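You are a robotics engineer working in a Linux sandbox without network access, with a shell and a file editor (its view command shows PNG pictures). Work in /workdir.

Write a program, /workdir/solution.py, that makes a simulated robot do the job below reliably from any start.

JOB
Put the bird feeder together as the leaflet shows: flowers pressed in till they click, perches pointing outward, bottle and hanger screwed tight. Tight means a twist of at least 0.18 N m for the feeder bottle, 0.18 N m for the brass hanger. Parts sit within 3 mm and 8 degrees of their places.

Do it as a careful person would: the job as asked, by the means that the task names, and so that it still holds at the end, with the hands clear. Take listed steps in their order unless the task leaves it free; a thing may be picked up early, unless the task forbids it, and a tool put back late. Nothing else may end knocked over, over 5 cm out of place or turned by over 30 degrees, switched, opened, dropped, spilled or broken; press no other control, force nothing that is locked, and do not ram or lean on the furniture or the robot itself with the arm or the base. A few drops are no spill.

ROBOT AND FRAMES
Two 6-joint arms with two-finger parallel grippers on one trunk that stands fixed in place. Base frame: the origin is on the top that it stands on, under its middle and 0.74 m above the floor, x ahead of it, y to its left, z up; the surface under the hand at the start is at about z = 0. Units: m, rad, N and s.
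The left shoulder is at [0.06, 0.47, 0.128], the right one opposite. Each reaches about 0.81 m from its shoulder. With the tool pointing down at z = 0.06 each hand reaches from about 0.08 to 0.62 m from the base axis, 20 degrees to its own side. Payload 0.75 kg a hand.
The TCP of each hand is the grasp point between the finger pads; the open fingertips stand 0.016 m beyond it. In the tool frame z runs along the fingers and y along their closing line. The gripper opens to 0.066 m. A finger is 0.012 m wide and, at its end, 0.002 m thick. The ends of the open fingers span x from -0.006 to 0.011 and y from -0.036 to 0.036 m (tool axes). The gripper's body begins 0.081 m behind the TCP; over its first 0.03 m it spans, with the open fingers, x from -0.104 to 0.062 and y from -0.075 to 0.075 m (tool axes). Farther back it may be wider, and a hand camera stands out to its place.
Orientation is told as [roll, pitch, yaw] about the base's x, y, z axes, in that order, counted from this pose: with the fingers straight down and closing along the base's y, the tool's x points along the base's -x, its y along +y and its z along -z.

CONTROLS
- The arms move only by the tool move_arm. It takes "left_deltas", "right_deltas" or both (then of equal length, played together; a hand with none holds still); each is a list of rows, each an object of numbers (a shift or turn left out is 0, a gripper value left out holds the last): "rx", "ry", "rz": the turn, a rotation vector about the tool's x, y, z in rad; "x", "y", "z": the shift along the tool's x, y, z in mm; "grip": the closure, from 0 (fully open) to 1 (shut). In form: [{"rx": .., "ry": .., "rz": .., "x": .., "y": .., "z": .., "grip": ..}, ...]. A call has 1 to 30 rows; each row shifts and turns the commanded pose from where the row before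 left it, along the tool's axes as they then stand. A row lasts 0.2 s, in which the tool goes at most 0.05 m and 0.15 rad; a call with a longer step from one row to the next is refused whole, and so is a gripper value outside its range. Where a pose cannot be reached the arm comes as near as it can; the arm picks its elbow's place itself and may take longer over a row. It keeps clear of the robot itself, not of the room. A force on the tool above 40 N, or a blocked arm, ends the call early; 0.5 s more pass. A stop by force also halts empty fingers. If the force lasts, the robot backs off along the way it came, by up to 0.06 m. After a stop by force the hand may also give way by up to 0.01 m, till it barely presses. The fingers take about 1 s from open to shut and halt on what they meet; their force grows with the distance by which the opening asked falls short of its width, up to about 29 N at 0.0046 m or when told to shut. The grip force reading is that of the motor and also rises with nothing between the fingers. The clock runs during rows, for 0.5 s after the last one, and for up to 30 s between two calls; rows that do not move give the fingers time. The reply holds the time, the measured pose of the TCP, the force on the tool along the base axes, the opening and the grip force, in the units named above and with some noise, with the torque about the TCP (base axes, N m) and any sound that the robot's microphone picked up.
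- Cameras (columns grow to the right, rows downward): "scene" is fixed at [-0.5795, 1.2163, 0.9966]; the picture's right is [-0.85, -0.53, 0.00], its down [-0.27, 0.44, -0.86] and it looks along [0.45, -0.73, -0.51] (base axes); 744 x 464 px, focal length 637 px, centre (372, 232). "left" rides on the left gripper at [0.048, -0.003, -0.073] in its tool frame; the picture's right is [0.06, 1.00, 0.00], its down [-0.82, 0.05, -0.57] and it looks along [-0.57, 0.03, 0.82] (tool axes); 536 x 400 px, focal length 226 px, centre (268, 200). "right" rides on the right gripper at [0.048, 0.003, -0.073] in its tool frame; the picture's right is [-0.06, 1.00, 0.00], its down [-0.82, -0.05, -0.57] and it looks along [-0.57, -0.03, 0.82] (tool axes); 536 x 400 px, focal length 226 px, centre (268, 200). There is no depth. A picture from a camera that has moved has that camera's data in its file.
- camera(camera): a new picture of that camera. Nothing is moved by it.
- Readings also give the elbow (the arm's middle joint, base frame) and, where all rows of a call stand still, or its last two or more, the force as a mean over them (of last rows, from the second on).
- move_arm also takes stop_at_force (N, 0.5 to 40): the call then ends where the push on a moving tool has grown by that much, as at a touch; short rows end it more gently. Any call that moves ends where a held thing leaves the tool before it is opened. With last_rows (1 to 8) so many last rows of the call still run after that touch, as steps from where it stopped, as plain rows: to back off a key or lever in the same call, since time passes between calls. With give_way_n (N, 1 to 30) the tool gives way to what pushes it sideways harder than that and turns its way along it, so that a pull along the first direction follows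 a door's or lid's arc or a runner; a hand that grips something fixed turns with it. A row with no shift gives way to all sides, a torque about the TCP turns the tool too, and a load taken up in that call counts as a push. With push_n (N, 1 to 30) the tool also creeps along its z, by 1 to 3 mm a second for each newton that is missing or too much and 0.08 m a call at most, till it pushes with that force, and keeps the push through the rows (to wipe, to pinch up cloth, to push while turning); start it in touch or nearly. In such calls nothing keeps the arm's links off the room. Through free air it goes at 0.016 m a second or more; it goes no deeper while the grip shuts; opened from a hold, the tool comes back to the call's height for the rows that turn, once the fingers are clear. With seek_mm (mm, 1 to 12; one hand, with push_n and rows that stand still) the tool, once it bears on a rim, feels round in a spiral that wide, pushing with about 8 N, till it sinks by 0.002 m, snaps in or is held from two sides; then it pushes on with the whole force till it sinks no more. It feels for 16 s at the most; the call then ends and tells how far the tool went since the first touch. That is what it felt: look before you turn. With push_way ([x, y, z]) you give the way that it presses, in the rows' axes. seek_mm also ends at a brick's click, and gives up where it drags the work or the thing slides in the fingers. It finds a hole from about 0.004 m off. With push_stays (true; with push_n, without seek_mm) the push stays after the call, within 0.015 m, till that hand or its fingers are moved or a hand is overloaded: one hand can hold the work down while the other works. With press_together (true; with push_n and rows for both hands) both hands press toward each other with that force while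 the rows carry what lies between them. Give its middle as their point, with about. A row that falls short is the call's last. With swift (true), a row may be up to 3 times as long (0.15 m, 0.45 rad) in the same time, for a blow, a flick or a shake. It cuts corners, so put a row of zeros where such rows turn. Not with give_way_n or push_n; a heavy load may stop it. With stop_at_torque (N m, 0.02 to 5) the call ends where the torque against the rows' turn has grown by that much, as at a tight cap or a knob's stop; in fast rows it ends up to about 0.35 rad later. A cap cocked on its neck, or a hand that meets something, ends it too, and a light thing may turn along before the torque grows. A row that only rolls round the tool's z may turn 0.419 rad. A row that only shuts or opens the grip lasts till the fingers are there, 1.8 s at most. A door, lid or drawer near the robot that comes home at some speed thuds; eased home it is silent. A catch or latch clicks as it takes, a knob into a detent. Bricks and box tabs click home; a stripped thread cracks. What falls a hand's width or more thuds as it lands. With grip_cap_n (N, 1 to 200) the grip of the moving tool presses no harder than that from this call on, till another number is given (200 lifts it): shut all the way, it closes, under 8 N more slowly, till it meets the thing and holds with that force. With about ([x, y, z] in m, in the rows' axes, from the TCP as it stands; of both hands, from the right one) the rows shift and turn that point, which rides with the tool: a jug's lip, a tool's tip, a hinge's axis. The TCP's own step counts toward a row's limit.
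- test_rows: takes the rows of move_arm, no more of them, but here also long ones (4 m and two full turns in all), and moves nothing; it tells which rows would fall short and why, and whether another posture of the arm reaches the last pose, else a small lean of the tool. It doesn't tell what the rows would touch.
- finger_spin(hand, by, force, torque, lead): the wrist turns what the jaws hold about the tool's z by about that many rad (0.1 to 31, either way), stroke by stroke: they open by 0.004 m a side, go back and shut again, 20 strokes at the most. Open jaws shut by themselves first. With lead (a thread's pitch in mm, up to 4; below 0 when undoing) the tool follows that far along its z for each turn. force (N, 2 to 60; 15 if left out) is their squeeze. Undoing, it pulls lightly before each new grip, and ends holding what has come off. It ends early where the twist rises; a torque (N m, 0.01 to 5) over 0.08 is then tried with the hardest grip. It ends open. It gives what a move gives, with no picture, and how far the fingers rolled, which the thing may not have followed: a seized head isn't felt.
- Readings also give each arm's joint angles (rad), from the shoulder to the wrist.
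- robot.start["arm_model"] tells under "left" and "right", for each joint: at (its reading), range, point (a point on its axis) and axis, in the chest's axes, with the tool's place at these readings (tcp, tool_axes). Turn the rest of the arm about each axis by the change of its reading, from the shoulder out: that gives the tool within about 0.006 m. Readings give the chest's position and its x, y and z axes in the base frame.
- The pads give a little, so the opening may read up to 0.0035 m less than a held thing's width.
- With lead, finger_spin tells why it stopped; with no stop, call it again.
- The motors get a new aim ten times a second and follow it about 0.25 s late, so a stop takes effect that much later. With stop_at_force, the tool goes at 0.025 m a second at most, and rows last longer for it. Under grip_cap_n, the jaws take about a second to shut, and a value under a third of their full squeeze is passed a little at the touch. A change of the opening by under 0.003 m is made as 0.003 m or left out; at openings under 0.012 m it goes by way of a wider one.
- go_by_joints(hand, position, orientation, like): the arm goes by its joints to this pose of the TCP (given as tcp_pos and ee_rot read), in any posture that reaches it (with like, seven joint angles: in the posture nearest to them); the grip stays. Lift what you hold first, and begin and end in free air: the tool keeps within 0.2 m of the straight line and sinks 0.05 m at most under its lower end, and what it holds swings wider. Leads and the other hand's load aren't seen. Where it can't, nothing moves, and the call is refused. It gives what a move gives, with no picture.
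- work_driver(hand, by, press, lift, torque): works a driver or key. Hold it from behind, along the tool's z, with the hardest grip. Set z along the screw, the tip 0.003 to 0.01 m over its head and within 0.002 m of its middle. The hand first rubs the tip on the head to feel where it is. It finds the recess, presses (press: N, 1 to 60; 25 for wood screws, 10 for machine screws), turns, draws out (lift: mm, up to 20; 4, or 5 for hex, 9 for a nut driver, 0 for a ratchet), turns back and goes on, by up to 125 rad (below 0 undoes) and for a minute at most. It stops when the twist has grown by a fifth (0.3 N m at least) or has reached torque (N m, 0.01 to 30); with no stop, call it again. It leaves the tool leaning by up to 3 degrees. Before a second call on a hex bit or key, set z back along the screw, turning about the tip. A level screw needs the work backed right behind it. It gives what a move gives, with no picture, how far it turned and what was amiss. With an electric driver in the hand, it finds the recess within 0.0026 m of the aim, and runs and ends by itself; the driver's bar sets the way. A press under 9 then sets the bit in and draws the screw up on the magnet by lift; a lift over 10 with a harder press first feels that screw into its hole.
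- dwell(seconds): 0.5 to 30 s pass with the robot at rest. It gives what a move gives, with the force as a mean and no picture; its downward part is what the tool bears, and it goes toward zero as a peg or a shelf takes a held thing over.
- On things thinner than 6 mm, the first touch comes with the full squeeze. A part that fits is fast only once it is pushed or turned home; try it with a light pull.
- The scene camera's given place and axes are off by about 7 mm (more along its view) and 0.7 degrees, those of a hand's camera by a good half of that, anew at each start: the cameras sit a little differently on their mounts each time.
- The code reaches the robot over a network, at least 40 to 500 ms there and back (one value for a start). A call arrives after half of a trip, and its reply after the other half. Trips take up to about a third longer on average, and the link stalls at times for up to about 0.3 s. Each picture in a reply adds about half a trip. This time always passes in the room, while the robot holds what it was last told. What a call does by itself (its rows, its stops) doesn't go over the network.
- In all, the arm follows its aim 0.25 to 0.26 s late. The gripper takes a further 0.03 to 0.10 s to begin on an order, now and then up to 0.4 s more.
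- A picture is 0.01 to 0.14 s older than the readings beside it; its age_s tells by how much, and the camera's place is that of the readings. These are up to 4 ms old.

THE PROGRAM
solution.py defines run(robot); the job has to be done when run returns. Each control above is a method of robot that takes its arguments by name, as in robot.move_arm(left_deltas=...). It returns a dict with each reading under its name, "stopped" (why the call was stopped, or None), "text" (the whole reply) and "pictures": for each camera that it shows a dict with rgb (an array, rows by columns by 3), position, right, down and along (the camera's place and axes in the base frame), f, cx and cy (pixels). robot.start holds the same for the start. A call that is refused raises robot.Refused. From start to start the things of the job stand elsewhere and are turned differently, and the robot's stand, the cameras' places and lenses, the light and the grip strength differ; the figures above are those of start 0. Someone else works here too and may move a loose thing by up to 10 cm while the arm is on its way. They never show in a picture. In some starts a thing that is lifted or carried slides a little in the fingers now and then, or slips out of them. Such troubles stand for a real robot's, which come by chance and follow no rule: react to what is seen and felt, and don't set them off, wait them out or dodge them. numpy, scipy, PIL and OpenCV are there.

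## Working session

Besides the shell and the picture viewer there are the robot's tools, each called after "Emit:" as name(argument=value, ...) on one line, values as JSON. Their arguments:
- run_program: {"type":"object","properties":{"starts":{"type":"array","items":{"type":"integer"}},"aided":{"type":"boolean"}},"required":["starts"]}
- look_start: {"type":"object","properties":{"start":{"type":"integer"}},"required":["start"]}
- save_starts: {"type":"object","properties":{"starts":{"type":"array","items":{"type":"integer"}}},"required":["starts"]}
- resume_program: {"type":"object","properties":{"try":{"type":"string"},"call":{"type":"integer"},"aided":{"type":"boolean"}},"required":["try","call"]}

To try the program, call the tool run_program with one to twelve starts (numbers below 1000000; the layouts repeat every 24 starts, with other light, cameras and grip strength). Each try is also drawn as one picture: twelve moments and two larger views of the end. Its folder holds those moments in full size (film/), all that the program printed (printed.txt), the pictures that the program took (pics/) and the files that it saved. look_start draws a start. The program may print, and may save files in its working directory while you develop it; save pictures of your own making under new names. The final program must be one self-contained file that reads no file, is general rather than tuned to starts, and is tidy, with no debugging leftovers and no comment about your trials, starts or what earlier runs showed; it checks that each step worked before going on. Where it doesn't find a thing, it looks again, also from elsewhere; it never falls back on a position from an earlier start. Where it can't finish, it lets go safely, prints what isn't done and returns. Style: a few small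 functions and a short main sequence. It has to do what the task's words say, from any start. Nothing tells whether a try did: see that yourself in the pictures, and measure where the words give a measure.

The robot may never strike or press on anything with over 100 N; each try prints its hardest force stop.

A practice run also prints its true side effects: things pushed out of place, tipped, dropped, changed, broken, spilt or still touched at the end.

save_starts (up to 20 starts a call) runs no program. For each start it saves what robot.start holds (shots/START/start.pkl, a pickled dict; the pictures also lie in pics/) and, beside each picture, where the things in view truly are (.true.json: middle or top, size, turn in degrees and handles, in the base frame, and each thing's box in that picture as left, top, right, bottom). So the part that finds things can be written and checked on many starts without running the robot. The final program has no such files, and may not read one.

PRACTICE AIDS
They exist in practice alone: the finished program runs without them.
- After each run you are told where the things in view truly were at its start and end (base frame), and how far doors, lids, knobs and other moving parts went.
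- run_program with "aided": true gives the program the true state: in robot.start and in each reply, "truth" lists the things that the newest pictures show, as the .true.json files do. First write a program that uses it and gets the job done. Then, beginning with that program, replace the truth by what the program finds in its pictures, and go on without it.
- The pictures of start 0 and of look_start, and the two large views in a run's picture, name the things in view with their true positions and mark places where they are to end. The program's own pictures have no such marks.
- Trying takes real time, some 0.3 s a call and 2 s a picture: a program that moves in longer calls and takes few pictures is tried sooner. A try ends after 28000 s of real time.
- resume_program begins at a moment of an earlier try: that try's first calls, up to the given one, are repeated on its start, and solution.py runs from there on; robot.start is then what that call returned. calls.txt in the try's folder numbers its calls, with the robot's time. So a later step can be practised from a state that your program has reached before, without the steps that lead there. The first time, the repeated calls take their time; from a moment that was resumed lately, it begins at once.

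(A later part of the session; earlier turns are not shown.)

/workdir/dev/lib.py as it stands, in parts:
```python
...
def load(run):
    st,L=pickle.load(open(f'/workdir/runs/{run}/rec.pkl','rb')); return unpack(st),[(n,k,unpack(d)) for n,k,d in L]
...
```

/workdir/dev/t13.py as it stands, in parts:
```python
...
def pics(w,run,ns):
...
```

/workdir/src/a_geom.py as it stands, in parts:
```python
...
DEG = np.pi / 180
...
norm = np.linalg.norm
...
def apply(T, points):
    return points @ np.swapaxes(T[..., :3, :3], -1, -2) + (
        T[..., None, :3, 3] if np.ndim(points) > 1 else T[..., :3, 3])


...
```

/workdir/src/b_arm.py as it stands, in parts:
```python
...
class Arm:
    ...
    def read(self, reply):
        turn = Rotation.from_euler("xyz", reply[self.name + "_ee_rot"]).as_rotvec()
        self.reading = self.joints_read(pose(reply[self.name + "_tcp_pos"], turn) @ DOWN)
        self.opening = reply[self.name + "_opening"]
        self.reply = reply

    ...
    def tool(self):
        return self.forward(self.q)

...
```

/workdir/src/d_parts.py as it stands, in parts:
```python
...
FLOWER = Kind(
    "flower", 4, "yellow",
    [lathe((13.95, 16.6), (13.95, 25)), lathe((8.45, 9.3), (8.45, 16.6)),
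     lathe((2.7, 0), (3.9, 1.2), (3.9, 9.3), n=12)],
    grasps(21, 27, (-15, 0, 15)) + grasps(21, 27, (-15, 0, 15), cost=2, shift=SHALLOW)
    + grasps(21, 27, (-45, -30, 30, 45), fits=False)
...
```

Emit:
run_program(starts=[97,98,104,68,42,46], aided=true)

```text
start 97: the program ran to its end; ended at 564 s after 304 calls; force stops 0; side effects: none; picture: runs/028_start97/film.png
truly, at the start (base frame, m): feeder dish middle [0.365, 0.001, 0.022], turned -76.0 degrees; black perch middle [0.392, -0.51, 0.008], turned -162.0 degrees; black perch middle [0.393, -0.36, 0.008], turned -83.0 degrees; black perch middle [0.477, -0.228, 0.008], turned -57.0 degrees; black perch middle [0.497, -0.317, 0.008], turned -106.0 degrees; white seal middle [0.384, 0.366, 0.005], turned 18.0 degrees; green ant moat middle [0.178, 0.328, 0.011], turned 19.0 degrees; yellow flower middle [0.195, 0.043, 0.013], turned -156.0 degrees; yellow flower middle [0.183, 0.1, 0.013], turned -51.0 degrees; yellow flower middle [0.149, -0.024, 0.013], turned 24.0 degrees; yellow flower middle [0.357, 0.156, 0.013], turned -129.0 degrees; feeder bottle middle [0.472, 0.249, 0.029], turned 142.0 degrees; brass hanger middle [0.22, -0.4, 0.009], turned -49.0 degrees; flower holder middle [0.28, 0.21, 0.008], turned -90.0 degrees; perch holder middle [0.33, -0.235, 0.009], turned -90.0 degrees; leaflet middle [0.715, 0.035, 0.133], turned -89.0 degrees
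truly, at the end (base frame, m): feeder dish middle [0.25, -0.029, 0.022], turned -151.0 degrees; black perch middle [0.392, -0.51, 0.008], turned -162.0 degrees; black perch middle [0.393, -0.36, 0.008], turned -83.0 degrees; black perch middle [0.477, -0.228, 0.008], turned -57.0 degrees; black perch middle [0.497, -0.317, 0.008], turned -106.0 degrees; white seal middle [0.384, 0.366, 0.005], turned 18.0 degrees; green ant moat middle [0.178, 0.328, 0.011], turned 19.0 degrees; yellow flower middle [0.207, -0.053, 0.039], turned -26.0 degrees; yellow flower middle [0.225, 0.015, 0.039], turned -14.0 degrees; yellow flower middle [0.275, -0.072, 0.039], turned 6.0 degrees; yellow flower middle [0.294, -0.004, 0.039], turned 6.0 degrees; feeder bottle middle [0.472, 0.249, 0.029], turned 142.0 degrees; brass hanger middle [0.22, -0.4, 0.009], turned -49.0 degrees; perch holder middle [0.33, -0.235, 0.009], turned -90.0 degrees; flower holder middle [0.28, 0.21, 0.008], turned -90.0 degrees
calls 304 pics 58 t 563.9 cpu 62 MB 234

start 98: the program ran to its end; ended at 425 s after 209 calls; force stops 0; side effects: none; picture: runs/028_start98/film.png
truly, at the start (base frame, m): feeder dish middle [0.221, 0.004, 0.022], turned 85.0 degrees; black perch middle [0.298, -0.396, 0.008], turned -59.0 degrees; black perch middle [0.117, -0.167, 0.008], turned 13.0 degrees; black perch middle [0.526, -0.152, 0.008], turned -142.0 degrees; black perch middle [0.501, 0.021, 0.008], turned 111.0 degrees; white seal middle [0.091, 0.259, 0.005], turned -61.0 degrees; green ant moat middle [0.488, 0.373, 0.011], turned 59.0 degrees; yellow flower middle [0.375, -0.005, 0.013], turned -73.0 degrees; yellow flower middle [0.429, 0.234, 0.013], turned 138.0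 degrees; yellow flower middle [0.239, 0.403, 0.013], turned 44.0 degrees; yellow flower middle [0.372, 0.044, 0.013], turned -95.0 degrees; feeder bottle middle [0.488, 0.13, 0.029], turned -12.0 degrees; brass hanger middle [0.205, -0.334, 0.009], turned -3.0 degrees; perch holder middle [0.33, -0.235, 0.009], turned -90.0 degrees; flower holder middle [0.28, 0.21, 0.008], turned -90.0 degrees; leaflet middle [0.718, 0.037, 0.133], turned -86.0 degrees
truly, at the end (base frame, m): feeder dish middle [0.232, -0.01, 0.022], turned -120.0 degrees; black perch middle [0.298, -0.396, 0.008], turned -59.0 degrees; black perch middle [0.117, -0.167, 0.008], turned 13.0 degrees; black perch middle [0.526, -0.152, 0.008], turned -142.0 degrees; black perch middle [0.501, 0.021, 0.008], turned 111.0 degrees; white seal middle [0.091, 0.259, 0.005], turned -61.0 degrees; green ant moat middle [0.488, 0.373, 0.011], turned 59.0 degrees; yellow flower middle [0.276, -0.036, 0.039], turned -73.0 degrees; yellow flower middle [0.257, 0.033, 0.039], turned 139.0 degrees; yellow flower middle [0.189, 0.014, 0.039], turned -3.0 degrees; yellow flower middle [0.207, -0.053, 0.039], turned -53.0 degrees; feeder bottle middle [0.488, 0.13, 0.029], turned -12.0 degrees; brass hanger middle [0.205, -0.334, 0.009], turned -3.0 degrees; perch holder middle [0.33, -0.235, 0.009], turned -90.0 degrees; flower holder middle [0.28, 0.21, 0.008], turned -90.0 degrees
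calls 209 pics 44 t 425.4 cpu 50 MB 235

start 104: the program ran to its end; ended at 470 s after 215 calls; force stops 0; side effects: none; picture: runs/028_start104/film.png
truly, at the start (base frame, m): feeder dish middle [0.193, -0.07, 0.022], turned 84.0 degrees; black perch middle [0.064, -0.303, 0.008], turned 108.0 degrees; black perch middle [0.17, -0.311, 0.023], turned -42.0 degrees; black perch middle [0.374, -0.441, 0.008], turned 33.0 degrees; black perch middle [0.361, -0.074, 0.008], turned 78.0 degrees; white seal middle [0.384, -0.002, 0.005], turned 32.0 degrees; green ant moat middle [0.437, 0.274, 0.011], turned -155.0 degrees; yellow flower middle [0.155, 0.275, 0.013], turned -78.0 degrees; yellow flower middle [0.371, 0.172, 0.013], turned -177.0 degrees; yellow flower middle [0.053, 0.085, 0.013], turned -93.0 degrees; yellow flower middle [0.368, 0.113, 0.013], turned -107.0 degrees; feeder bottle middle [0.041, 0.279, 0.029], turned 85.0 degrees; brass hanger middle [0.538, -0.197, 0.009], turned -128.0 degrees; flower holder middle [0.23, 0.16, 0.008], turned -90.0 degrees; perch holder middle [0.274, -0.282, 0.009], turned -90.0 degrees; leaflet middle [0.624, 0.074, 0.133], turned -88.0 degrees
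truly, at the end (base frame, m): feeder dish middle [0.22, -0.019, 0.022], turned 89.0 degrees; black perch middle [0.064, -0.303, 0.008], turned 108.0 degrees; black perch middle [0.17, -0.311, 0.023], turned -42.0 degrees; black perch middle [0.374, -0.441, 0.008], turned 33.0 degrees; black perch middle [0.361, -0.074, 0.008], turned 78.0 degrees; white seal middle [0.384, -0.002, 0.005], turned 32.0 degrees; green ant moat middle [0.437, 0.274, 0.011], turned -155.0 degrees; yellow flower middle [0.221, 0.031, 0.039], turned -92.0 degrees; yellow flower middle [0.171, -0.018, 0.039], turned -59.0 degrees; yellow flower middle [0.219, -0.069, 0.039], turned -17.0 degrees; yellow flower middle [0.27, -0.02, 0.039], turned 11.0 degrees; feeder bottle middle [0.041, 0.279, 0.029], turned 85.0 degrees; brass hanger middle [0.538, -0.197, 0.009], turned -128.0 degrees; perch holder middle [0.274, -0.282, 0.009], turned -90.0 degrees; flower holder middle [0.23, 0.16, 0.008], turned -90.0 degrees
calls 215 pics 46 t 469.7 cpu 57 MB 234

start 68: the program ran to its end; ended at 576 s after 281 calls; force stops 0; side effects: none; picture: runs/028_start68/film.png
truly, at the start (base frame, m): feeder dish middle [0.48, -0.007, 0.022], turned -51.0 degrees; black perch middle [0.348, -0.298, 0.019], turned 79.0 degrees; black perch middle [0.182, 0.092, 0.008], turned 131.0 degrees; black perch middle [0.15, -0.335, 0.008], turned -91.0 degrees; black perch middle [0.225, -0.292, 0.008], turned -78.0 degrees; white seal middle [0.421, 0.179, 0.005], turned -109.0 degrees; green ant moat middle [0.291, 0.482, 0.011], turned -49.0 degrees; yellow flower middle [0.301, 0.077, 0.013], turned 169.0 degrees; yellow flower middle [0.289, -0.113, 0.013], turned 136.0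 degrees; yellow flower middle [0.183, 0.197, 0.013], turned -86.0 degrees; yellow flower middle [0.424, 0.184, 0.009], turned 34.0 degrees; feeder bottle middle [0.463, 0.313, 0.029], turned 15.0 degrees; brass hanger middle [0.341, -0.421, 0.009], turned 3.0 degrees; perch holder middle [0.368, -0.229, 0.009], turned -86.0 degrees; flower holder middle [0.28, 0.21, 0.008], turned -90.0 degrees; leaflet middle [0.741, 0.021, 0.133], turned -89.0 degrees
truly, at the end (base frame, m): feeder dish middle [0.23, -0.053, 0.022], turned 60.0 degrees; black perch middle [0.348, -0.298, 0.019], turned 79.0 degrees; black perch middle [0.182, 0.092, 0.008], turned 131.0 degrees; black perch middle [0.15, -0.335, 0.008], turned -91.0 degrees; black perch middle [0.225, -0.292, 0.008], turned -78.0 degrees; white seal middle [0.421, 0.179, 0.005], turned -109.0 degrees; green ant moat middle [0.291, 0.482, 0.011], turned -49.0 degrees; yellow flower middle [0.255, -0.01, 0.039], turned -53.0 degrees; yellow flower middle [0.205, -0.096, 0.04], turned 150.0 degrees; yellow flower middle [0.187, -0.027, 0.039], turned 48.0 degrees; yellow flower middle [0.273, -0.078, 0.039], turned -18.0 degrees; feeder bottle middle [0.463, 0.313, 0.029], turned 15.0 degrees; brass hanger middle [0.341, -0.421, 0.009], turned 3.0 degrees; perch holder middle [0.368, -0.229, 0.009], turned -86.0 degrees; flower holder middle [0.28, 0.21, 0.008], turned -90.0 degrees
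calls 281 pics 56 t 576.0 cpu 64 MB 236

start 42: the program ran to its end; ended at 571 s after 286 calls; force stops 0; side effects: none; picture: runs/028_start42/film.png
truly, at the start (base frame, m): feeder dish middle [0.468, -0.018, 0.022], turned 67.0 degrees; black perch middle [0.478, -0.2, 0.008], turned -120.0 degrees; black perch middle [0.25, -0.089, 0.008], turned 101.0 degrees; black perch middle [0.302, -0.404, 0.008], turned -84.0 degrees; black perch middle [0.107, 0.041, 0.008], turned -138.0 degrees; white seal middle [0.374, 0.307, 0.005], turned -83.0 degrees; green ant moat middle [0.332, 0.394, 0.011], turned -131.0 degrees; yellow flower middle [0.314, 0.013, 0.013], turned 154.0 degrees; yellow flower middle [0.184, 0.382, 0.013], turned 53.0 degrees; yellow flower middle [0.46, 0.24, 0.013], turned -67.0 degrees; yellow flower middle [0.244, -0.039, 0.013], turned -153.0 degrees; feeder bottle middle [0.296, 0.24, 0.029], turned -43.0 degrees; brass hanger middle [0.204, -0.299, 0.009], turned 11.0 degrees; perch holder middle [0.33, -0.235, 0.009], turned -90.0 degrees; flower holder middle [0.187, 0.173, 0.008], turned -79.0 degrees; leaflet middle [0.719, -0.103, 0.133], turned -92.0 degrees
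truly, at the end (base frame, m): feeder dish middle [0.232, -0.02, 0.022], turned -30.0 degrees; black perch middle [0.478, -0.2, 0.008], turned -120.0 degrees; black perch middle [0.134, -0.18, 0.008], turned -139.0 degrees; black perch middle [0.302, -0.404, 0.008], turned -84.0 degrees; black perch middle [0.107, 0.041, 0.008], turned -138.0 degrees; green ant moat middle [0.332, 0.394, 0.011], turned -131.0 degrees; yellow flower middle [0.189, 0.005, 0.039], turned -55.0 degrees; yellow flower middle [0.258, 0.023, 0.039], turned 67.0 degrees; yellow flower middle [0.276, -0.045, 0.039], turned 38.0 degrees; yellow flower middle [0.207, -0.063, 0.039], turned -138.0 degrees; feeder bottle middle [0.296, 0.24, 0.029], turned -43.0 degrees; brass hanger middle [0.204, -0.299, 0.009], turned 11.0 degrees; perch holder middle [0.33, -0.235, 0.009], turned -90.0 degrees; flower holder middle [0.187, 0.173, 0.008], turned -79.0 degrees
calls 286 pics 55 t 570.9 cpu 68 MB 234

start 46: the program ran to its end; ended at 429 s after 224 calls; force stops 0; side effects: none; picture: runs/028_start46/film.png
truly, at the start (base frame, m): feeder dish middle [0.422, 0.064, 0.022], turned 169.0 degrees; black perch middle [0.064, 0.09, 0.008], turned -132.0 degrees; black perch middle [0.147, 0.102, 0.008], turned -175.0 degrees; black perch middle [0.453, -0.144, 0.008], turned 123.0 degrees; black perch middle [0.253, -0.236, 0.015], turned 167.0 degrees; white seal middle [0.243, 0.196, 0.005], turned -157.0 degrees; green ant moat middle [0.203, 0.491, 0.011], turned -83.0 degrees; yellow flower middle [0.452, 0.347, 0.013], turned 86.0 degrees; yellow flower middle [0.502, 0.304, 0.013], turned -70.0 degrees; yellow flower middle [0.327, 0.365, 0.013], turned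 -138.0 degrees; yellow flower middle [0.349, 0.237, 0.013], turned -2.0 degrees; feeder bottle middle [0.331, 0.525, 0.029], turned -1.0 degrees; brass hanger middle [0.098, -0.154, 0.009], turned 31.0 degrees; perch holder middle [0.28, -0.135, 0.009], turned -90.0 degrees; flower holder middle [0.23, 0.31, 0.008], turned -90.0 degrees; leaflet middle [0.671, 0.039, 0.133], turned -97.0 degrees
truly, at the end (base frame, m): feeder dish middle [0.29, 0.053, 0.022], turned 91.0 degrees; black perch middle [0.064, 0.09, 0.008], turned -132.0 degrees; black perch middle [0.147, 0.102, 0.008], turned -175.0 degrees; black perch middle [0.453, -0.144, 0.008], turned 123.0 degrees; black perch middle [0.253, -0.236, 0.015], turned 167.0 degrees; white seal middle [0.243, 0.196, 0.005], turned -157.0 degrees; green ant moat middle [0.203, 0.491, 0.011], turned -83.0 degrees; yellow flower middle [0.289, 0.103, 0.039], turned 42.0 degrees; yellow flower middle [0.291, 0.003, 0.039], turned 80.0 degrees; yellow flower middle [0.34, 0.054, 0.039], turned 29.0 degrees; yellow flower middle [0.24, 0.052, 0.039], turned -18.0 degrees; feeder bottle middle [0.331, 0.525, 0.029], turned -1.0 degrees; brass hanger middle [0.098, -0.154, 0.009], turned 31.0 degrees; flower holder middle [0.23, 0.31, 0.008], turned -90.0 degrees; perch holder middle [0.28, -0.135, 0.009], turned -90.0 degrees
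Setback: the dish is not where it was
calls 224 pics 48 t 428.5 cpu 58 MB 236
```

```bash
cd /workdir/runs; for r in 028_*; do echo == $r; grep "lower\|bear\|snap\|on top\|over\|SETBACK\|in place\|STOP" $r/out.txt | cut -c1-130; done
```

```text
== 028_start104
#76 CHECKPOINT flower0 76
#79 plan flower [154.73 273.72  12.85] 0 left tilts 15 15 0 [220.09  29.68  26.82]
#88 pick flower left miss [-1.87 -0.8  -0.65] q 0.64 open 0.0265 25.3
#91 held flower [ 0.04 -0.15 -0.51] [0.02 0.01 0.44] q 0.62 48 49 open 0.0265
#99 lower [ 0.03 -0.42  4.6 ] [-1.4, 3.0, 10.5] 0
#100    TEXT move_arm heard: snap
#100 bear 14 [ 0.18 -0.47 -0.49] [2.7, -9.2, 15.7]
#104 in place flower [-0.27 -0.06  0.85] [0.26 0.18 0.3 ] 0.62 51 colour 0.93 dish 0.83
#104 CHECKPOINT flower1 104
#107 plan flower [368.27 112.21  13.07] 0 left tilts 15 15 2 [269.99 -20.19  28.04]
#116 pick flower left miss [-1.11 -0.24  0.16] q 0.59 open 0.0267 24.6
#120 held flower [ 0.62 -0.03 -0.86] [-0.5   4.39 -0.04] q 0.64 43 49 open 0.0267
#130 lower [-0.86  0.05  3.67] [2.3, -4.6, 15.2] 0
#132 held flower [ 0.12 -0.02 -0.34] [-0.02  0.05 -0.26] q 0.6 47 50 open 0.0267
#132 over [-0.81  0.12  4.14] [-0.69  0.46 -0.09]
#146 on top right 0 [ 2.68  2.88 -1.11] True
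#147    TEXT move_arm heard: snap
#147 bear 16 [-1.24  1.07 -5.13] [1.6, 3.9, 13.9]
#153 in place flower [-0.15  0.15  1.03] [-0.11 -0.1  -0.04] 0.68 42 colour 0.94 dish 0.8
#153 CHECKPOINT flower2 153
#157 plan flower [370.83 171.14  13.23] 0 left tilts 15 15 0 [170.2  -20.42  27.01]
#166 pick flower left miss [-1.21  0.26 -1.45] q 0.6 open 0.0267 24.8
#170 held flower [ 0.24 -0.04 -0.36] [-0.47  4.48  0.01] q 0.59 40 46 open 0.0267
#179 lower [-0.82 -0.24  4.96] [-2.6, 4.4, 10.7] 0
#180 bear 14 [-0.83 -0.49  2.79] [0.4, 2.4, 12.7]
#181    TEXT move_arm heard: snap
#181 bear 19 [ 0.88 -0.06 -1.08] [1.9, -10.4, 18.4]
#185 in place flower [ 0.11  0.08 -0.41] [0.29 0.32 0.34] 0.68 57 colour 0.92 dish 0.77
#185 CHECKPOINT flower3 185
#188 plan flower [52.54 84.14 12.66] 0 left tilts 15 15 0 [219.62 -69.89  27.44]
#194 pick flower left miss [ 0.18 -1.58 -1.05] q 0.65 open 0.0265 25.0
#199 held flower [ 0.05 -0.05  0.17] [-0.01  0.03 -0.52] q 0.62 47 48 open 0.0265
#206 lower [-1.43 -0.15  6.06] [0.6, -1.3, 11.4] 0
#207    TEXT move_arm heard: snap
#207 bear 14 [0.87 0.35 0.32] [3.2, -11.1, 11.7]
#211 in place flower [ 0.69 -0.14  1.69] [-0.19  0.77 -0.08] 0.62 52 colour 0.92 dish 0.7
== 028_start42
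#58 site [230. -20.   0.] ['flower', 'flower', 'perch']
#60 plan flower [311.03  13.49  12.41] 0 left tilts 15 15 0 [369.99  70.     0.  ]
#68 pick flower left miss [ 1.08 -1.26 -0.27] q 0.66 open 0.0265 32.9
#71 held flower [-0.21 -0.12  0.28] [-0.02  0.03  0.13] q 0.6 47 47 open 0.0265
#75 site [230. -20.   0.] ['flower', 'perch']
#78 plan flower [241.54 -37.08  12.35] 0 right tilts 15 15 0 [ 205.   -185.01    0.  ]
#88 pick flower right miss [-0.98 -0.25  0.75] q 0.65 open 0.0263 32.7
#91 held flower [-0.13  0.43  0.77] [-0.02  0.04 -0.3 ] q 0.59 44 45 open 0.0263
#134 CHECKPOINT flower0 134
#137 plan flower [181.63 384.42  12.35] 0 left tilts 15 15 1 [254.46  23.81  25.71]
#146 pick flower left miss [-0.37 -0.55 -1.09] q 0.64 open 0.0265 33.2
#149 held flower [ 0.24 -0.18  0.32] [0.02 0.07 0.03] q 0.57 44 47 open 0.0265
#160 lower [ 0.66 -0.45  0.95] [1.5, -1.0, 13.9] 0
#161    TEXT move_arm heard: snap
#161 bear 14 [ 0.62 -0.05 -0.68] [-5.0, 9.6, 13.3]
#165 in place flower [-0.01  0.01  0.51] [ 0.03  0.04 -0.63] 0.64 55 colour 0.93 dish 0.82
#165 CHECKPOINT flower1 165
#168 plan flower [ 205.   -183.26   12.41] 0 right tilts 15 15 2 [204.08 -60.96  25.28]
#176 pick flower right miss [-1.78  0.43 -1.52] q 0.65 open 0.0263 33.5
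#179 held flower [0.34 0.54 0.67] [0.01 0.06 0.09] q 0.56 43 46 open 0.0263
#190 lower [0.73 0.34 2.65] [1.6, 5.9, 17.4] 0
#192 held flower [ 0.16  0.04 -0.33] [ 0.    0.07 -0.14] q 0.57 44 48 open 0.0263
#192 over [0.75 0.6  2.97] [-0.01 -0.34  0.4 ]
#208 on top right 0 [0.84 0.86 0.09] True
#209    TEXT move_arm heard: snap
#209 bear 16 [ 0.8  -0.27 -3.5 ] [0.8, -0.9, 11.1]
#212 in place flower [-0.34  0.02 -0.41] [-0.1  -0.46 -0.1 ] 0.65 43 colour 0.88 dish 0.76
#212 CHECKPOINT flower2 212
#217 plan flower [457.76 242.    12.35] 0 left tilts 15 15 0 [272.48 -44.93  25.77]
#224 pick flower left miss [-0.5   0.96  1.18] q 0.64 open 0.0263 33.1
#228 held flower [ 0.05 -0.01  0.04] [-0.02  0.08 -0.31] q 0.6 47 50 open 0.0263
#237 lower [-0.67 -0.63  4.75] [3.1, -2.7, 15.2] 0
#238 bear 14 [-1.21 -0.38  3.21] [-5.9, 8.6, 12.6]
#239    TEXT move_arm heard: snap
#239 bear 19 [ 0.65 -0.62  0.13] [6.3, -15.2, 19.6]
#243 in place flower [0.24 0.08 0.61] [-0.06  0.23 -0.28] 0.62 55 colour 0.91 dish 0.73
#243 CHECKPOINT flower3 243
#246 plan flower [370.65  68.67  12.41] 0 left tilts 15 15 0 [186.63   7.93  25.46]
#255 pick flower left miss [-0.03  0.45  1.09] q 0.66 open 0.0263 33.2
#259 held flower [ 0.15 -0.04  0.09] [0.   0.02 0.03] q 0.62 49 49 open 0.0263
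#278 lower [1.36 0.2  3.33] [2.1, -3.2, 18.0] 0
#279    TEXT move_arm heard: snap
#279 bear 14 [ 0.93  0.33 -0.19] [-5.3, 14.3, 9.8]
#283 in place flower [0.18 0.02 0.28] [-0.01  0.22  0.23] 0.62 52 colour 0.9 dish 0.78
== 028_start46
#65 SETBACK the dish is not where it was
#87 CHECKPOINT flower0 87
#89 plan flower [456.07 342.61  12.68] 0 left tilts 15 15 0 [289.82 100.31  26.22]
#95 pick flower left miss [-0.56  0.12 -0.28] q 0.63 open 0.0262 32.7
#98 held flower [ 0.33 -0.11 -0.34] [ 0.01 -0.01  0.02] q 0.55 47 49 open 0.0262
#107 lower [-0.07 -0.12  6.8 ] [0.3, -1.2, 12.9] 0
#108 bear 14 [-0.89 -0.18  3.98] [-5.8, 8.4, 14.7]
#109    TEXT move_arm heard: snap
#109 bear 19 [-0.01 -0.2   0.16] [5.3, -9.0, 24.8]
#113 in place flower [0.05 0.   0.13] [ 0.    0.08 -0.13] 0.61 54 colour 0.93 dish 0.83
#113 CHECKPOINT flower1 113
#117 plan flower [331.54 361.52  12.65] 0 left tilts 15 15 2 [340.4   50.15  26.53]
#123 pick flower left miss [-1.19  0.35 -1.36] q 0.62 open 0.0262 33.2
#127 held flower [ 0.12 -0.07 -0.55] [0.03 0.01 0.4 ] q 0.57 50 52 open 0.0262
#141 lower [-0.96 -0.13  4.98] [-2.6, 2.3, 15.9] 0
#143 held flower [ 0.01 -0.01 -0.11] [ 0.03 -0.02  0.22] q 0.59 50 51 open 0.0262
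#143 over [-1.05  0.01  4.83] [-0.28  0.11  0.65]
#156 on top left 0 [ 2.87 -0.05 -1.88] True
#157    TEXT move_arm heard: snap
#157 bear 16 [-0.08 -0.12 -5.49] [1.3, -2.9, 15.8]
#160 in place flower [ 0.14 -0.01  0.23] [ 0.   -0.4   0.21] 0.65 44 colour 0.91 dish 0.79
#160 CHECKPOINT flower2 160
#163 plan flower [351.6  232.37  12.6 ] 0 left tilts 15 15 0 [240.59  49.56  26.74]
#169 pick flower left miss [ 0.17 -0.41 -0.89] q 0.63 open 0.0262 33.0
#172 held flower [ 0.01 -0.01  0.15] [0.02 0.03 0.24] q 0.58 48 52 open 0.0262
#183 lower [0.5  0.01 4.46] [1.5, -1.9, 14.1] 0
#184    TEXT move_arm heard: snap
#184 bear 14 [ 0.5   0.11 -0.55] [-3.8, 7.4, 11.7]
#188 in place flower [ 0.02 -0.03  0.76] [ 0.05  0.03 -0.15] 0.61 55 colour 0.94 dish 0.77
#188 CHECKPOINT flower3 188
#192 plan flower [506.16 298.23  12.54] 0 left tilts 15 15 0 [291.09  -0.37  26.53]
#200 pick flower left miss [-0.69 -0.53  0.15] q 0.61 open 0.0266 33.0
#204 held flower [-0.02 -0.05  0.04] [0.03 0.07 0.17] q 0.59 50 51 open 0.0266
#215 lower [-1.22 -0.08  4.98] [-1.3, 1.4, 15.4] 0
#216 bear 14 [-1.29 -0.39  3.62] [-1.7, 3.5, 12.4]
#217    TEXT move_arm heard: snap
#217 bear 19 [ 0.57 -0.32  0.07] [2.4, -5.1, 17.8]
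#221 in place flower [ 0.14 -0.13  0.53] [ 0.06  0.16 -0.04] 0.6 54 colour 0.92 dish 0.72
== 028_start68
#59 site [230. -50.   0.] ['flower']
#61 plan flower [ 290.63 -111.51   12.8 ] 0 right tilts 15 15 0 [ 235.   -215.01    0.  ]
#67 pick flower right miss [-0.57  0.13  1.14] q 0.59 open 0.0264 28.2
#70 held flower [0.06 0.62 2.14] [0.02 0.07 0.17] q 0.55 43 48 open 0.0264
#95 CHECKPOINT flower0 95
#97 plan flower [301.14  79.08  12.51] 0 left tilts 15 15 3 [256.04  -8.28  25.95]
#105 pick flower left miss [-0.15  0.45 -1.34] q 0.61 open 0.0264 27.4
#109 held flower [ 0.32 -0.39  0.54] [0.07 0.07 0.51] q 0.57 50 52 open 0.0264
#121 lower [-1.52 -0.14  3.36] [1.1, 0.8, 16.0] 0
#122 bear 14 [-1.96  0.06  2.5 ] [-3.5, 5.3, 12.0]
#123    TEXT move_arm heard: snap
#123 bear 19 [ 0.29  0.2  -1.19] [1.6, -5.3, 18.6]
#127 in place flower [-0.16 -0.05  0.48] [ 0.02 -0.13 -0.24] 0.6 56 colour 0.93 dish 0.8
#127 CHECKPOINT flower1 127
#130 plan flower [ 236.13 -213.28   12.81] 0 right tilts 15 15 1 [207.18 -94.32  27.09]
#138 pick flower right miss [-0.64 -0.9  -1.01] q 0.59 open 0.0264 27.9
#141 held flower [0.48 0.73 0.84] [-0.46  5.42 -0.24] q 0.56 36 44 open 0.0264
#146 lower [ 1.19 -0.41  8.12] [3.8, 10.1, 15.9] 0
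#148 held flower [ 0.07 -0.01 -0.2 ] [-0.02 -0.   -0.27] q 0.55 44 43 open 0.0264
#148 over [ 1.42 -0.15  8.22] [ 0.   -0.21  0.37]
#151 held flower [ 0.07  0.   -0.14] [-0.02 -0.   -0.26] q 0.58 46 45 open 0.0264
#160 lower [-0.   -0.36  7.89] [3.7, 10.5, 16.0] 0
#162 held flower [ 0.03  0.03 -0.09] [-0.02 -0.01 -0.21] q 0.57 45 45 open 0.0264
#162 over [-0.4  -0.6   7.81] [-0.31  0.42  0.6 ]
#165 held flower [-0.01 -0.01  0.05] [-0.02 -0.   -0.23] q 0.59 47 47 open 0.0264
#172 lower [ 2.28 -0.31  8.24] [0.8, 1.4, 13.7] 0
#174 held flower [-0.09  0.    0.04] [-0.01 -0.02 -0.33] q 0.56 45 44 open 0.0264
#174 over [3.13 0.19 8.5 ] [-0.1   0.23  0.63]
#177 held flower [-0.01 -0.03  0.13] [-0.02 -0.01 -0.13] q 0.59 47 46 open 0.0264
#189 lower [-0.98  0.18  0.55] [0.5, -0.3, 13.3] 0
#190    TEXT move_arm heard: snap
#193 in place flower [-0.55  0.24  1.76] [-0.24  0.18 -0.22] 0.56 47 colour 0.94 dish 0.71
#193 CHECKPOINT flower2 193
#198 plan flower [182.68 198.72  12.66] 0 left tilts 15 15 0 [187.42 -28.58  25.77]
#205 pick flower left miss [-1.4   0.07 -1.27] q 0.61 open 0.0264 27.7
#209 held flower [ 0.17 -0.49  0.85] [-0.01 -0.    0.03] q 0.58 53 56 open 0.0264
#220 lower [-1.28 -0.57  6.09] [0.1, 2.4, 10.4] 0
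#221 bear 14 [-1.28  0.24  3.31] [-0.9, 4.2, 9.2]
#222    TEXT move_arm heard: snap
#222 bear 19 [ 2.03  0.21 -0.35] [-0.1, -2.4, 15.4]
#226 in place flower [ 0.57 -0.06  1.44] [-0.    0.48  0.26] 0.6 56 colour 0.91 dish 0.69
#226 CHECKPOINT flower3 226
#230 plan flower [423.19 187.13   9.88] 56 left tilts 11 45 None [460. 235.   0.]
#236 pick flower left miss [ 0.38  0.79 -1.02] q 0.61 open 0.0264 27.4
#240 held flower [-0.1  -0.29  0.92] [-0.01 -0.17  0.5 ] q 0.72 51 53 open 0.0264
#247 plan flower [459.11 235.65  12.62] 0 left tilts 15 15 0 [274.02 -75.74  26.62]
#257 pick flower left miss [-0.99  0.59 -0.2 ] q 0.62 open 0.0267 27.9
#261 held flower [ 0.38 -0.36  0.66] [-0.02 -0.01 -0.5 ] q 0.6 55 58 open 0.0267
#273 lower [-1.6  -0.56  2.57] [3.6, -3.3, 15.8] 0
#274    TEXT move_arm heard: snap
#274 bear 14 [-1.12 -0.55 -1.4 ] [5.9, -12.4, 15.8]
#278 in place flower [-0.27 -0.08  0.7 ] [ 0.06 -0.26  0.28] 0.59 55 colour 0.93 dish 0.61
== 028_start97
#55 site [250. -20.   0.] ['flower', 'flower']
#57 plan flower [150.99 -20.72  12.79] 0 right tilts 15 15 0 [100. -95.   0.]
#65 pick flower right miss [-0.46 -0.36 -0.64] q 0.58 open 0.0262 33.6
#68 held flower [0.17 0.15 0.26] [-0.03  0.03 -0.43] q 0.52 42 45 open 0.0262
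#72 site [250. -20.   0.] ['flower']
#76 plan flower [195.41  45.59  12.79] 0 left tilts 15 15 0 [115.  85.   0.]
#85 pick flower left miss [-1.03  0.09 -0.74] q 0.62 open 0.0262 32.9
#88 held flower [ 0.17 -0.22  0.68] [0.02 0.05 0.17] q 0.62 55 57 open 0.0262
#115 CHECKPOINT flower0 115
#118 plan flower [182.23 101.32  12.8 ] 0 left tilts 15 15 2 [224.52  23.97  26.74]
#125 pick flower left miss [-0.89 -0.05 -1.38] q 0.6 open 0.0262 33.1
#128 held flower [ 0.58 -0.39 -0.2 ] [0.23 4.74 0.3 ] q 0.61 48 55 open 0.0262
#134 lower [ 0.72 -0.12  7.85] [2.1, -6.4, 13.2] 0
#135 bear 14 [-0.62 -0.37  7.69] [5.7, -12.0, 23.3]
#136 bear 19 [-1.13 -0.24  7.29] [1.1, -0.8, 23.1]
#137 bear 24 [-2.02 -0.56  5.87] [0.0, -1.3, 27.8]
#139 held flower [ 1.3  -0.   -1.85] [ 0.11 -5.14  0.2 ] q 0.61 48 56 open 0.0265
#139 over [ 0.06 -0.    8.26] [ 0.1  -4.99 -0.16]
#142 held flower [-0.02 -0.03  0.05] [ 0.01 -0.07  0.4 ] q 0.58 54 56 open 0.0265
#148 lower [-0.05  0.15  8.41] [4.0, -13.0, 15.8] 0
#149 bear 14 [-2.06  0.02  8.09] [-3.5, 10.6, 19.2]
#150 bear 19 [-2.02  0.01  7.34] [3.0, -9.4, 29.1]
#151 bear 24 [-2.14 -0.14  6.69] [2.8, -7.9, 32.3]
#153 held flower [ 0.43  0.03 -0.54] [ 0.02 -0.1  -0.17] q 0.57 54 57 open 0.0265
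#153 over [ 1.19 -0.11  9.99] [-0.08 -0.43 -0.03]
#156 held flower [ 0.17 -0.01 -0.38] [-0.   -0.09  0.34] q 0.57 55 57 open 0.0265
#163 lower [1.03 0.42 8.72] [4.6, -14.1, 14.4] 0
#166 lower [ 1.23 -0.35  8.4 ] [1.3, -2.8, 13.6] 0.004
#167 bear 14 [-0.93 -0.53  8.13] [-2.3, 2.7, 18.9]
#168 bear 19 [-1.07 -0.53  8.08] [-1.4, 3.0, 23.4]
#169 bear 24 [-1.77 -0.69  6.86] [-3.8, 8.9, 26.6]
#171 held flower [ 0.48 -0.05 -0.97] [ 0.   -0.1   0.29] q 0.56 53 56 open 0.0265
#171 over [ 1.42 -0.26 10.26] [-0.23 -0.59 -0.62]
#174 held flower [ 0.15 -0.02 -0.35] [-0.01 -0.09  0.25] q 0.57 55 58 open 0.0265
#185 lower [-0.26  0.65  8.79] [5.6, -14.7, 16.0] 0
#188 lower [ 0.12 -0.39  8.73] [-0.4, 2.1, 13.1] 0.004
#192 lower [ 1.3  -3.47  4.47] [-7.7, 18.3, 9.3] 0.006
#193 bear 14 [ 0.92 -3.34  2.42] [-0.1, -0.8, 14.9]
#194    TEXT move_arm heard: snap
#194 bear 19 [ 1.04 -3.09  0.9 ] [4.9, -19.8, 24.9]
#198 in place flower [-1.37 -0.16  1.05] [ 0.12 -1.11 -0.31] 0.62 57 colour 0.88 dish 0.74
#198 CHECKPOINT flower1 198
#202 plan flower [115.94  85.29  12.85] 0 right tilts 15 15 2 [209.57 -52.29  27.48]
#209 pick flower right miss [-0.14  0.39  0.92] q 0.61 open 0.0265 33.0
#213 held flower [-0.04  0.01 -0.6 ] [0.   0.03 0.13] q 0.54 43 44 open 0.0262
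#222 lower [ 0.   -0.25  6.54] [-0.2, 2.2, 11.8] 0
#224 held flower [ 0.02  0.03 -0.04] [-0.    0.04  0.11] q 0.56 44 45 open 0.0262
#224 over [ 0.34 -0.27  6.13] [-0.25  0.15  0.18]
#227 held flower [ 0.07 -0.04 -0.06] [0.   0.04 0.06] q 0.54 43 44 open 0.0262
#237    TEXT move_arm heard: snap
#237 lower [ 0.22 -0.63  0.76] [0.6, 1.9, 14.2] 0
#241 in place flower [-0.04 -0.05  0.66] [ 0.04 -0.03 -0.18] 0.6 53 colour 0.92 dish 0.73
#241 CHECKPOINT flower2 241
#245 plan flower [355.26 161.11  12.61] 0 left tilts 15 15 1 [295.41   0.23  26.74]
#251 pick flower left miss [-0.32 -0.27  0.71] q 0.63 open 0.0262 32.8
#255 held flower [-0.1  -0.19  0.96] [-0.01  0.08  0.27] q 0.65 56 57 open 0.0262
#266 lower [-0.02 -0.6   5.48] [-2.4, 4.9, 12.1] 0
#267 bear 14 [-0.54 -0.26  3.  ] [-0.5, 2.2, 11.3]
#268    TEXT move_arm heard: snap
#268 bear 19 [ 1.32 -0.19 -0.82] [0.5, 0.4, 15.6]
#272 in place flower [ 0.12 -0.01  0.39] [-0.02  0.09  0.28] 0.61 57 colour 0.92 dish 0.64
#272 CHECKPOINT flower3 272
#275 plan flower [100.73 -94.92  13.03] 0 right tilts 15 15 0 [277.51 -69.4   27.33]
#281 pick flower right miss [-0.99  0.58 -0.66] q 0.58 open 0.0262 33.2
#284 held flower [0.38 0.11 0.1 ] [-0.27  4.47 -0.23] q 0.57 41 48 open 0.0262
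#291 lower [ 1.28 -0.42  8.63] [6.9, 12.5, 14.0] 0
#296 lower [-0.31  0.1   3.92] [5.1, 8.5, 16.1] 0.004
#297 bear 14 [-0.41  0.39  3.54] [0.2, 2.7, 17.6]
#298    TEXT move_arm heard: snap
#298 bear 19 [ 0.07  0.02 -0.5 ] [-3.8, -6.0, 16.7]
#302 in place flower [-0.14  0.16  0.7 ] [0.19 0.05 0.51] 0.59 52 colour 0.92 dish 0.76
== 028_start98
#79 CHECKPOINT flower0 79
#83 plan flower [428.53 232.17  12.87] 0 left tilts 15 15 2 [255.45  33.19  26.5 ]
#89 pick flower left miss [-0.33  0.2   0.59] q 0.6 open 0.0263 27.0
#92 held flower [ 0.15 -0.61 -0.87] [ 0.    0.04 -0.09] q 0.58 53 54 open 0.0263
#106 lower [ 0.96 -0.42  3.88] [2.2, -3.3, 17.7] 0
#107    TEXT move_arm heard: snap
#107 bear 14 [ 0.82 -0.1   0.04] [-7.0, 13.7, 10.5]
#111 in place flower [-0.04  0.04  0.22] [ 0.01  0.04 -0.22] 0.61 57 colour 0.92 dish 0.8
#111 CHECKPOINT flower1 111
#114 plan flower [240.06 401.4   12.65] 0 left tilts 15 15 2 [187.56  14.32  26.16]
#122 pick flower left miss [-1.16  0.08 -0.08] q 0.62 open 0.0263 26.7
#125 held flower [ 0.12 -0.56 -0.38] [ 0.   -0.    0.03] q 0.64 59 59 open 0.0263
#142    TEXT move_arm heard: snap
#142 lower [0.15 0.18 0.05] [-0.8, 2.2, 12.0] 0
#146 in place flower [-0.08  0.02  0.56] [-0.01  0.01  0.49] 0.62 58 colour 0.92 dish 0.79
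#146 CHECKPOINT flower2 146
#150 plan flower [374.07  -5.98  12.74] 0 right tilts 15 15 1 [273.74 -35.83  26.95]
#157 pick flower right miss [ 2.09 -0.28 -0.62] q 0.57 open 0.0266 26.9
#160 held flower [-0.19 -0.29 -0.59] [-0.    0.01  0.05] q 0.55 52 55 open 0.0263
#167 lower [-0.82  0.43  6.16] [0.4, 1.0, 11.9] 0
#168 bear 14 [-0.83  0.23  3.56] [1.6, 5.4, 13.3]
#169    TEXT move_arm heard: snap
#169 bear 19 [1.55 0.13 0.08] [5.2, 11.2, 19.0]
#173 in place flower [0.36 0.05 1.35] [-0.06  0.3  -0.09] 0.55 54 colour 0.92 dish 0.55
#173 CHECKPOINT flower3 173
#177 plan flower [370.59  42.84  13.05] 0 left tilts 15 14 0 [206.13 -54.28  26.68]
#186 pick flower left miss [ 2.02 -1.03  0.13] q 0.63 open 0.0266 27.4
#191 held flower [ 0.09 -0.73 -0.38] [-0.03 -0.02 -0.08] q 0.63 55 56 open 0.0266
#200 lower [-1.4  -0.71  6.54] [-0.9, -0.8, 13.3] 0
#201 bear 14 [-1.31 -0.55  3.98] [2.3, -6.3, 14.7]
#202    TEXT move_arm heard: snap
#202 bear 19 [ 1.29 -0.72  0.41] [3.2, -8.3, 14.9]
#206 in place flower [ 0.98 -0.37  0.6 ] [ 0.27  0.87 -0.01] 0.61 58 colour 0.87 dish 0.64
```

```bash
cd /workdir/dev; cat > t33.py <<'E'
from t13 import *
import re
for run in sorted(os.path.basename(r) for r in glob.glob('../runs/028_*')):
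    txt=open(f'../runs/{run}/out.txt').read().split('\n'); st,L=pickle.load(open(f'../runs/{run}/rec.pkl','rb')); base,F=pickle.load(open(f'../runs/{run}/fits.pkl','rb'))
    _,(w,)=ck(f'{run}/ck_flower0.pkl')
    for l in txt:
        if ' held flower' in l:
            n=int(l.split()[0][1:]); tr=L[n-1][2]['truth']; d=[t for t in tr if 'dish' in t['name']]
            fl=[t for t in tr if t['name']=='yellow flower' and t['centre'][2]>.043]
            if not d or not fl: continue
            fl=fl[0]; d=d[0]; p,=pics(w,run,[n]) if 0 else (None,)
            fs=[f for f in F if f[0]==n and f[1]=='flower']; ds=[f for f in F if f[0]==n and f[1]=='dish']
            if not ds or len(fs)<2: continue
            D=ds[0][2].astype(float); rel=np.array(fl['centre'])-np.array(d['centre'])+(0,0,.022)
            a=w.arms[L[n-1][1]['camera']=='right']; a.read(L[n-2][2]); eye=a.tool@a.mount; ex=-a.tool[:3,2]*(1,1,0); ex/=norm(ex); B=np.array([ex,np.cross(Z,ex),Z])
            out=[]
            for f in fs[:2]:
                T=f[2].astype(float); e=B@(apply(eye@T,FLOWER.centre)-(eye@D)[:3,3]-rel)*1000; out.append('%s tilt %s'%(e.round(1),(B@(eye@T)[:3,2]/DEG)[:2].round(1)))
            print(run,n,a.name[0],'true tilt',fl['tilt'],'| slid',out[0],'| swung',out[1],l.split('q')[1][:12])
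E
python t33.py
```

```text
028_start104 91 l true tilt 1 | slid [ 0.6 -1.2  0.4] tilt [-0.2 -0.2] | swung [ 0.5 -1.2  0.4] tilt [0.2 0.1]  0.62 48 49 
028_start104 120 l true tilt 0 | slid [-0.   1.  -0.3] tilt [-0.1  0.3] | swung [-1.   1.1  0.4] tilt [ 4.2 -0.2]  0.64 43 49 
028_start104 170 l true tilt 1 | slid [-0.5 -0.4 -1.7] tilt [-0.2  0.3] | swung [-1.4 -0.3 -1.5] tilt [ 4.3 -0.3]  0.59 40 46 
028_start104 199 l true tilt 1 | slid [ 0.4  0.3 -0.6] tilt [0.1 0.2] | swung [ 0.1  0.4 -0.4] tilt [ 1.5 -0.1]  0.62 47 48 
028_start42 149 l true tilt 1 | slid [ 0.  -0.5 -0.5] tilt [-0.3 -0.1] | swung [-0.5 -0.5 -0.5] tilt [ 2.4 -0.1]  0.57 44 47 
028_start42 179 r true tilt 1 | slid [-0.2  0.1 -0.6] tilt [-0.1  0.1] | swung [-0.9  0.1  0.2] tilt [2.4 0.1]  0.56 43 46 
028_start42 228 l true tilt 1 | slid [-0.6  0.3 -0.4] tilt [-0.2 -0.1] | swung [-1.1  0.2 -0.5] tilt [2.8 0.4]  0.6 47 50 o
028_start42 259 l true tilt 0 | slid [ 0.4 -0.2 -0.3] tilt [-0.1 -0.3] | swung [ 0.1 -0.2 -0. ] tilt [ 0.9 -0.3]  0.62 49 49 
028_start46 98 l true tilt 0 | slid [-0.2 -0.5  0.8] tilt [-0.1  0.1] | swung [-0.7 -0.5  0.7] tilt [3.  0.4]  0.55 47 49 
028_start46 127 l true tilt 0 | slid [-0.2 -0.   0.7] tilt [-0.1  0.2] | swung [-0.6 -0.   0.6] tilt [2.5 0.6]  0.57 50 52 
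028_start46 172 l true tilt 1 | slid [ 0.2 -0.1 -0.1] tilt [-0.  0.] | swung [-0.5 -0.1  0.1] tilt [ 3.6 -0.1]  0.58 48 52 
028_start46 204 l true tilt 1 | slid [-0.4  0.1  0.7] tilt [-0.2  0.3] | swung [-0.6  0.1  0.9] tilt [0.5 0.4]  0.59 50 51 
028_start68 109 l true tilt 0 | slid [ 0.   0.3 -0.5] tilt [-0.   0.2] | swung [-0.2  0.2 -0.1] tilt [0.9 1. ]  0.57 50 52 
028_start68 141 r true tilt 0 | slid [ 1.3 -0.5  0.1] tilt [-0.1  0.1] | swung [ 0.2 -0.2  0.4] tilt [ 5.3 -0.5]  0.56 36 44 
028_start68 148 r true tilt 5 | slid [-0.2 -0.3  0.4] tilt [-0. -0.] | swung [-0.2 -0.3  0.7] tilt [-0.5 -0.2]  0.55 44 43 
028_start68 151 r true tilt 6 | slid [-0.6  0.1  0.4] tilt [-0.1  0.3] | swung [-0.6  0.2  0.6] tilt [-0.3  0.1]  0.58 46 45 
028_start68 162 r true tilt 5 | slid [-1.  -0.4 -0. ] tilt [0.7 0.3] | swung [-0.9 -0.4  0.1] tilt [0.1 0.2]  0.57 45 45 
028_start68 165 r true tilt 5 | slid [-0.7 -0.4  0.4] tilt [0.1 0.3] | swung [-0.7 -0.4  0.4] tilt [-0.2  0.1]  0.59 47 47 
028_start68 174 r true tilt 5 | slid [-0.3 -0.4 -0.3] tilt [0.5 0.1] | swung [-0.2 -0.4 -0.3] tilt [-0.4  0.1]  0.56 45 44 
028_start68 177 r true tilt 5 | slid [-1.1  0.3 -0.4] tilt [0.1 0.1] | swung [-1.   0.3 -0.2] tilt [-0.5 -0.1]  0.59 47 46 
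028_start68 209 l true tilt 1 | slid [-0.1 -0.1  0. ] tilt [-0.   0.3] | swung [-1.   0.   0.2] tilt [ 4.7 -0.1]  0.58 53 56 
028_start68 261 l true tilt 0 | slid [ 1.3 -0.7 -0.8] tilt [ 0.2 -0.2] | swung [ 0.4 -0.7 -0.2] tilt [ 4.3 -0.4]  0.6 55 58 o
028_start97 128 l true tilt 0 | slid [-0.3 -1.   0.1] tilt [-0.   0.1] | swung [-1.2 -1.1  0.4] tilt [4.6 0.3]  0.61 48 55 
028_start97 139 l true tilt 13 | slid [-2.3 -0.6 -1.2] tilt [ 0.2 -0.1] | swung [-1.9 -0.6  0.3] tilt [-4.9 -0.2]  0.61 48 56 
028_start97 142 l true tilt 8 | slid [-2.4 -1.   0.1] tilt [-0.2  0.2] | swung [-2.3 -1.   0.2] tilt [-0.9  0.2]  0.58 54 56 
028_start97 153 l true tilt 10 | slid [-2.7 -0.6 -0.1] tilt [-0.5  0.1] | swung [-2.3 -0.6  0.3] tilt [-2.8  0.1]  0.57 54 57 
028_start97 156 l true tilt 10 | slid [-2.8 -0.5  0.8] tilt [-0.2  0.2] | swung [-2.1 -0.4  0.8] tilt [-3.4 -0. ]  0.57 55 57 
028_start97 171 l true tilt 10 | slid [-1.7 -1.4  0.2] tilt [-0.6  0.3] | swung [-1.  -1.4  0.5] tilt [-4.2  0.2]  0.56 53 56 
028_start97 174 l true tilt 9 | slid [-1.8 -1.2  1.2] tilt [-0.4  0. ] | swung [-1.1 -1.1  1.2] tilt [-3.7 -0.1]  0.57 55 58 
028_start97 213 r true tilt 1 | slid [-1.2 -1.5  0.3] tilt [-0.   0.2] | swung [-1.5 -1.6  0.4] tilt [1.6 0.5]  0.54 43 44 
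028_start97 224 r true tilt 1 | slid [-0.7 -1.3 -0. ] tilt [-0.   0.3] | swung [-1.1 -1.3  0.2] tilt [1.6 0.5]  0.56 44 45 
028_start97 227 r true tilt 1 | slid [-0.8 -1.4  0.1] tilt [-0.5  0.2] | swung [-1.2 -1.5  0.1] tilt [1.3 0.5]  0.54 43 44 
028_start97 255 l true tilt 0 | slid [ 1.1  1.  -0.7] tilt [ 0.  -0.2] | swung [ 0.9  0.9 -0.7] tilt [1.3 0. ]  0.65 56 57 
028_start97 284 r true tilt 0 | slid [ 0.9  0.2 -0.2] tilt [ 0.1 -0.1] | swung [ 0.1  0.3 -0.2] tilt [ 4.6 -0.3]  0.57 41 48 
028_start98 92 l true tilt 0 | slid [-0.3 -0.2  0.3] tilt [-0.3 -0.1] | swung [-1.1 -0.1  0.7] tilt [ 3.9 -0.5]  0.58 53 54 
028_start98 125 l true tilt 0 | slid [ 0.4 -0.  -0.3] tilt [-0.  -0.4] | swung [ 0.2 -0.  -0.1] tilt [ 0.5 -0.3]  0.64 59 59 
028_start98 160 r true tilt 0 | slid [0.2 0.7 0.8] tilt [ 0.  -0.3] | swung [-0.8  0.6  1.6] tilt [ 4.7 -0.2]  0.55 52 55 
028_start98 191 l true tilt 2 | slid [0.7 0.4 0.2] tilt [-0.5  0.4] | swung [0.4 0.5 0.4] tilt [ 0.7 -0.4]  0.63 55 56 
```

```bash
cd /workdir/dev; cat > t34.py <<'E'
from t13 import *
import re,collections
C=collections.Counter()
for run in sorted(os.path.basename(r) for r in glob.glob('../runs/02[4-7]_*')):
    txt=open(f'../runs/{run}/out.txt').read().split('\n'); L=None
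    for i,l in enumerate(txt):
        if ' held ' in l and 'flower' not in l:
            v=re.findall(r'\[(.*?)\]',l); r=[float(x) for x in v[1].split()]; k=l.split()[2]; C[k]+=1
            q=l.split(' q ')[1].split()
            if abs(r[1])>1.5:
                if L is None: st,L=pickle.load(open(f'../runs/{run}/rec.pkl','rb')); base=pickle.load(open(f'../runs/{run}/fits.pkl','rb'))[0]
                n=int(l.split()[0][1:]); d=L[n-1-base][2]; tr=d.get('truth',[]); h=L[n-1-base][1]['camera']; tcp=np.array(L[n-2-base][2][h+'_tcp_pos'])
                t=[x['tilt'] for x in tr if k in x['name'] and 'holder' not in x['name'] and norm(np.array(x['centre'])-tcp)<.06]
                print(run,n,k,r,q[:3],'true tilt',t,'|',txt[i+1][:30],txt[i+2][:40])
print(C)
E
python t34.py
```

```text
024_start52 335 perch [0.59, 14.93, -1.67] ['0.54', '39', '44'] true tilt [25] | #337 put [-1.73 -3.09  0.51] [ #343 plan perch [ 372.49 -345.79    8.59Traceback (most recent call last):
  File "/workdir/dev/t34.py", line 8, in <module>
    v=re.findall(r'\[(.*?)\]',l); r=[float(x) for x in v[1].split()]; k=l.split()[2]; C[k]+=1
                                                       ~^^^
IndexError: list index out of range
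```

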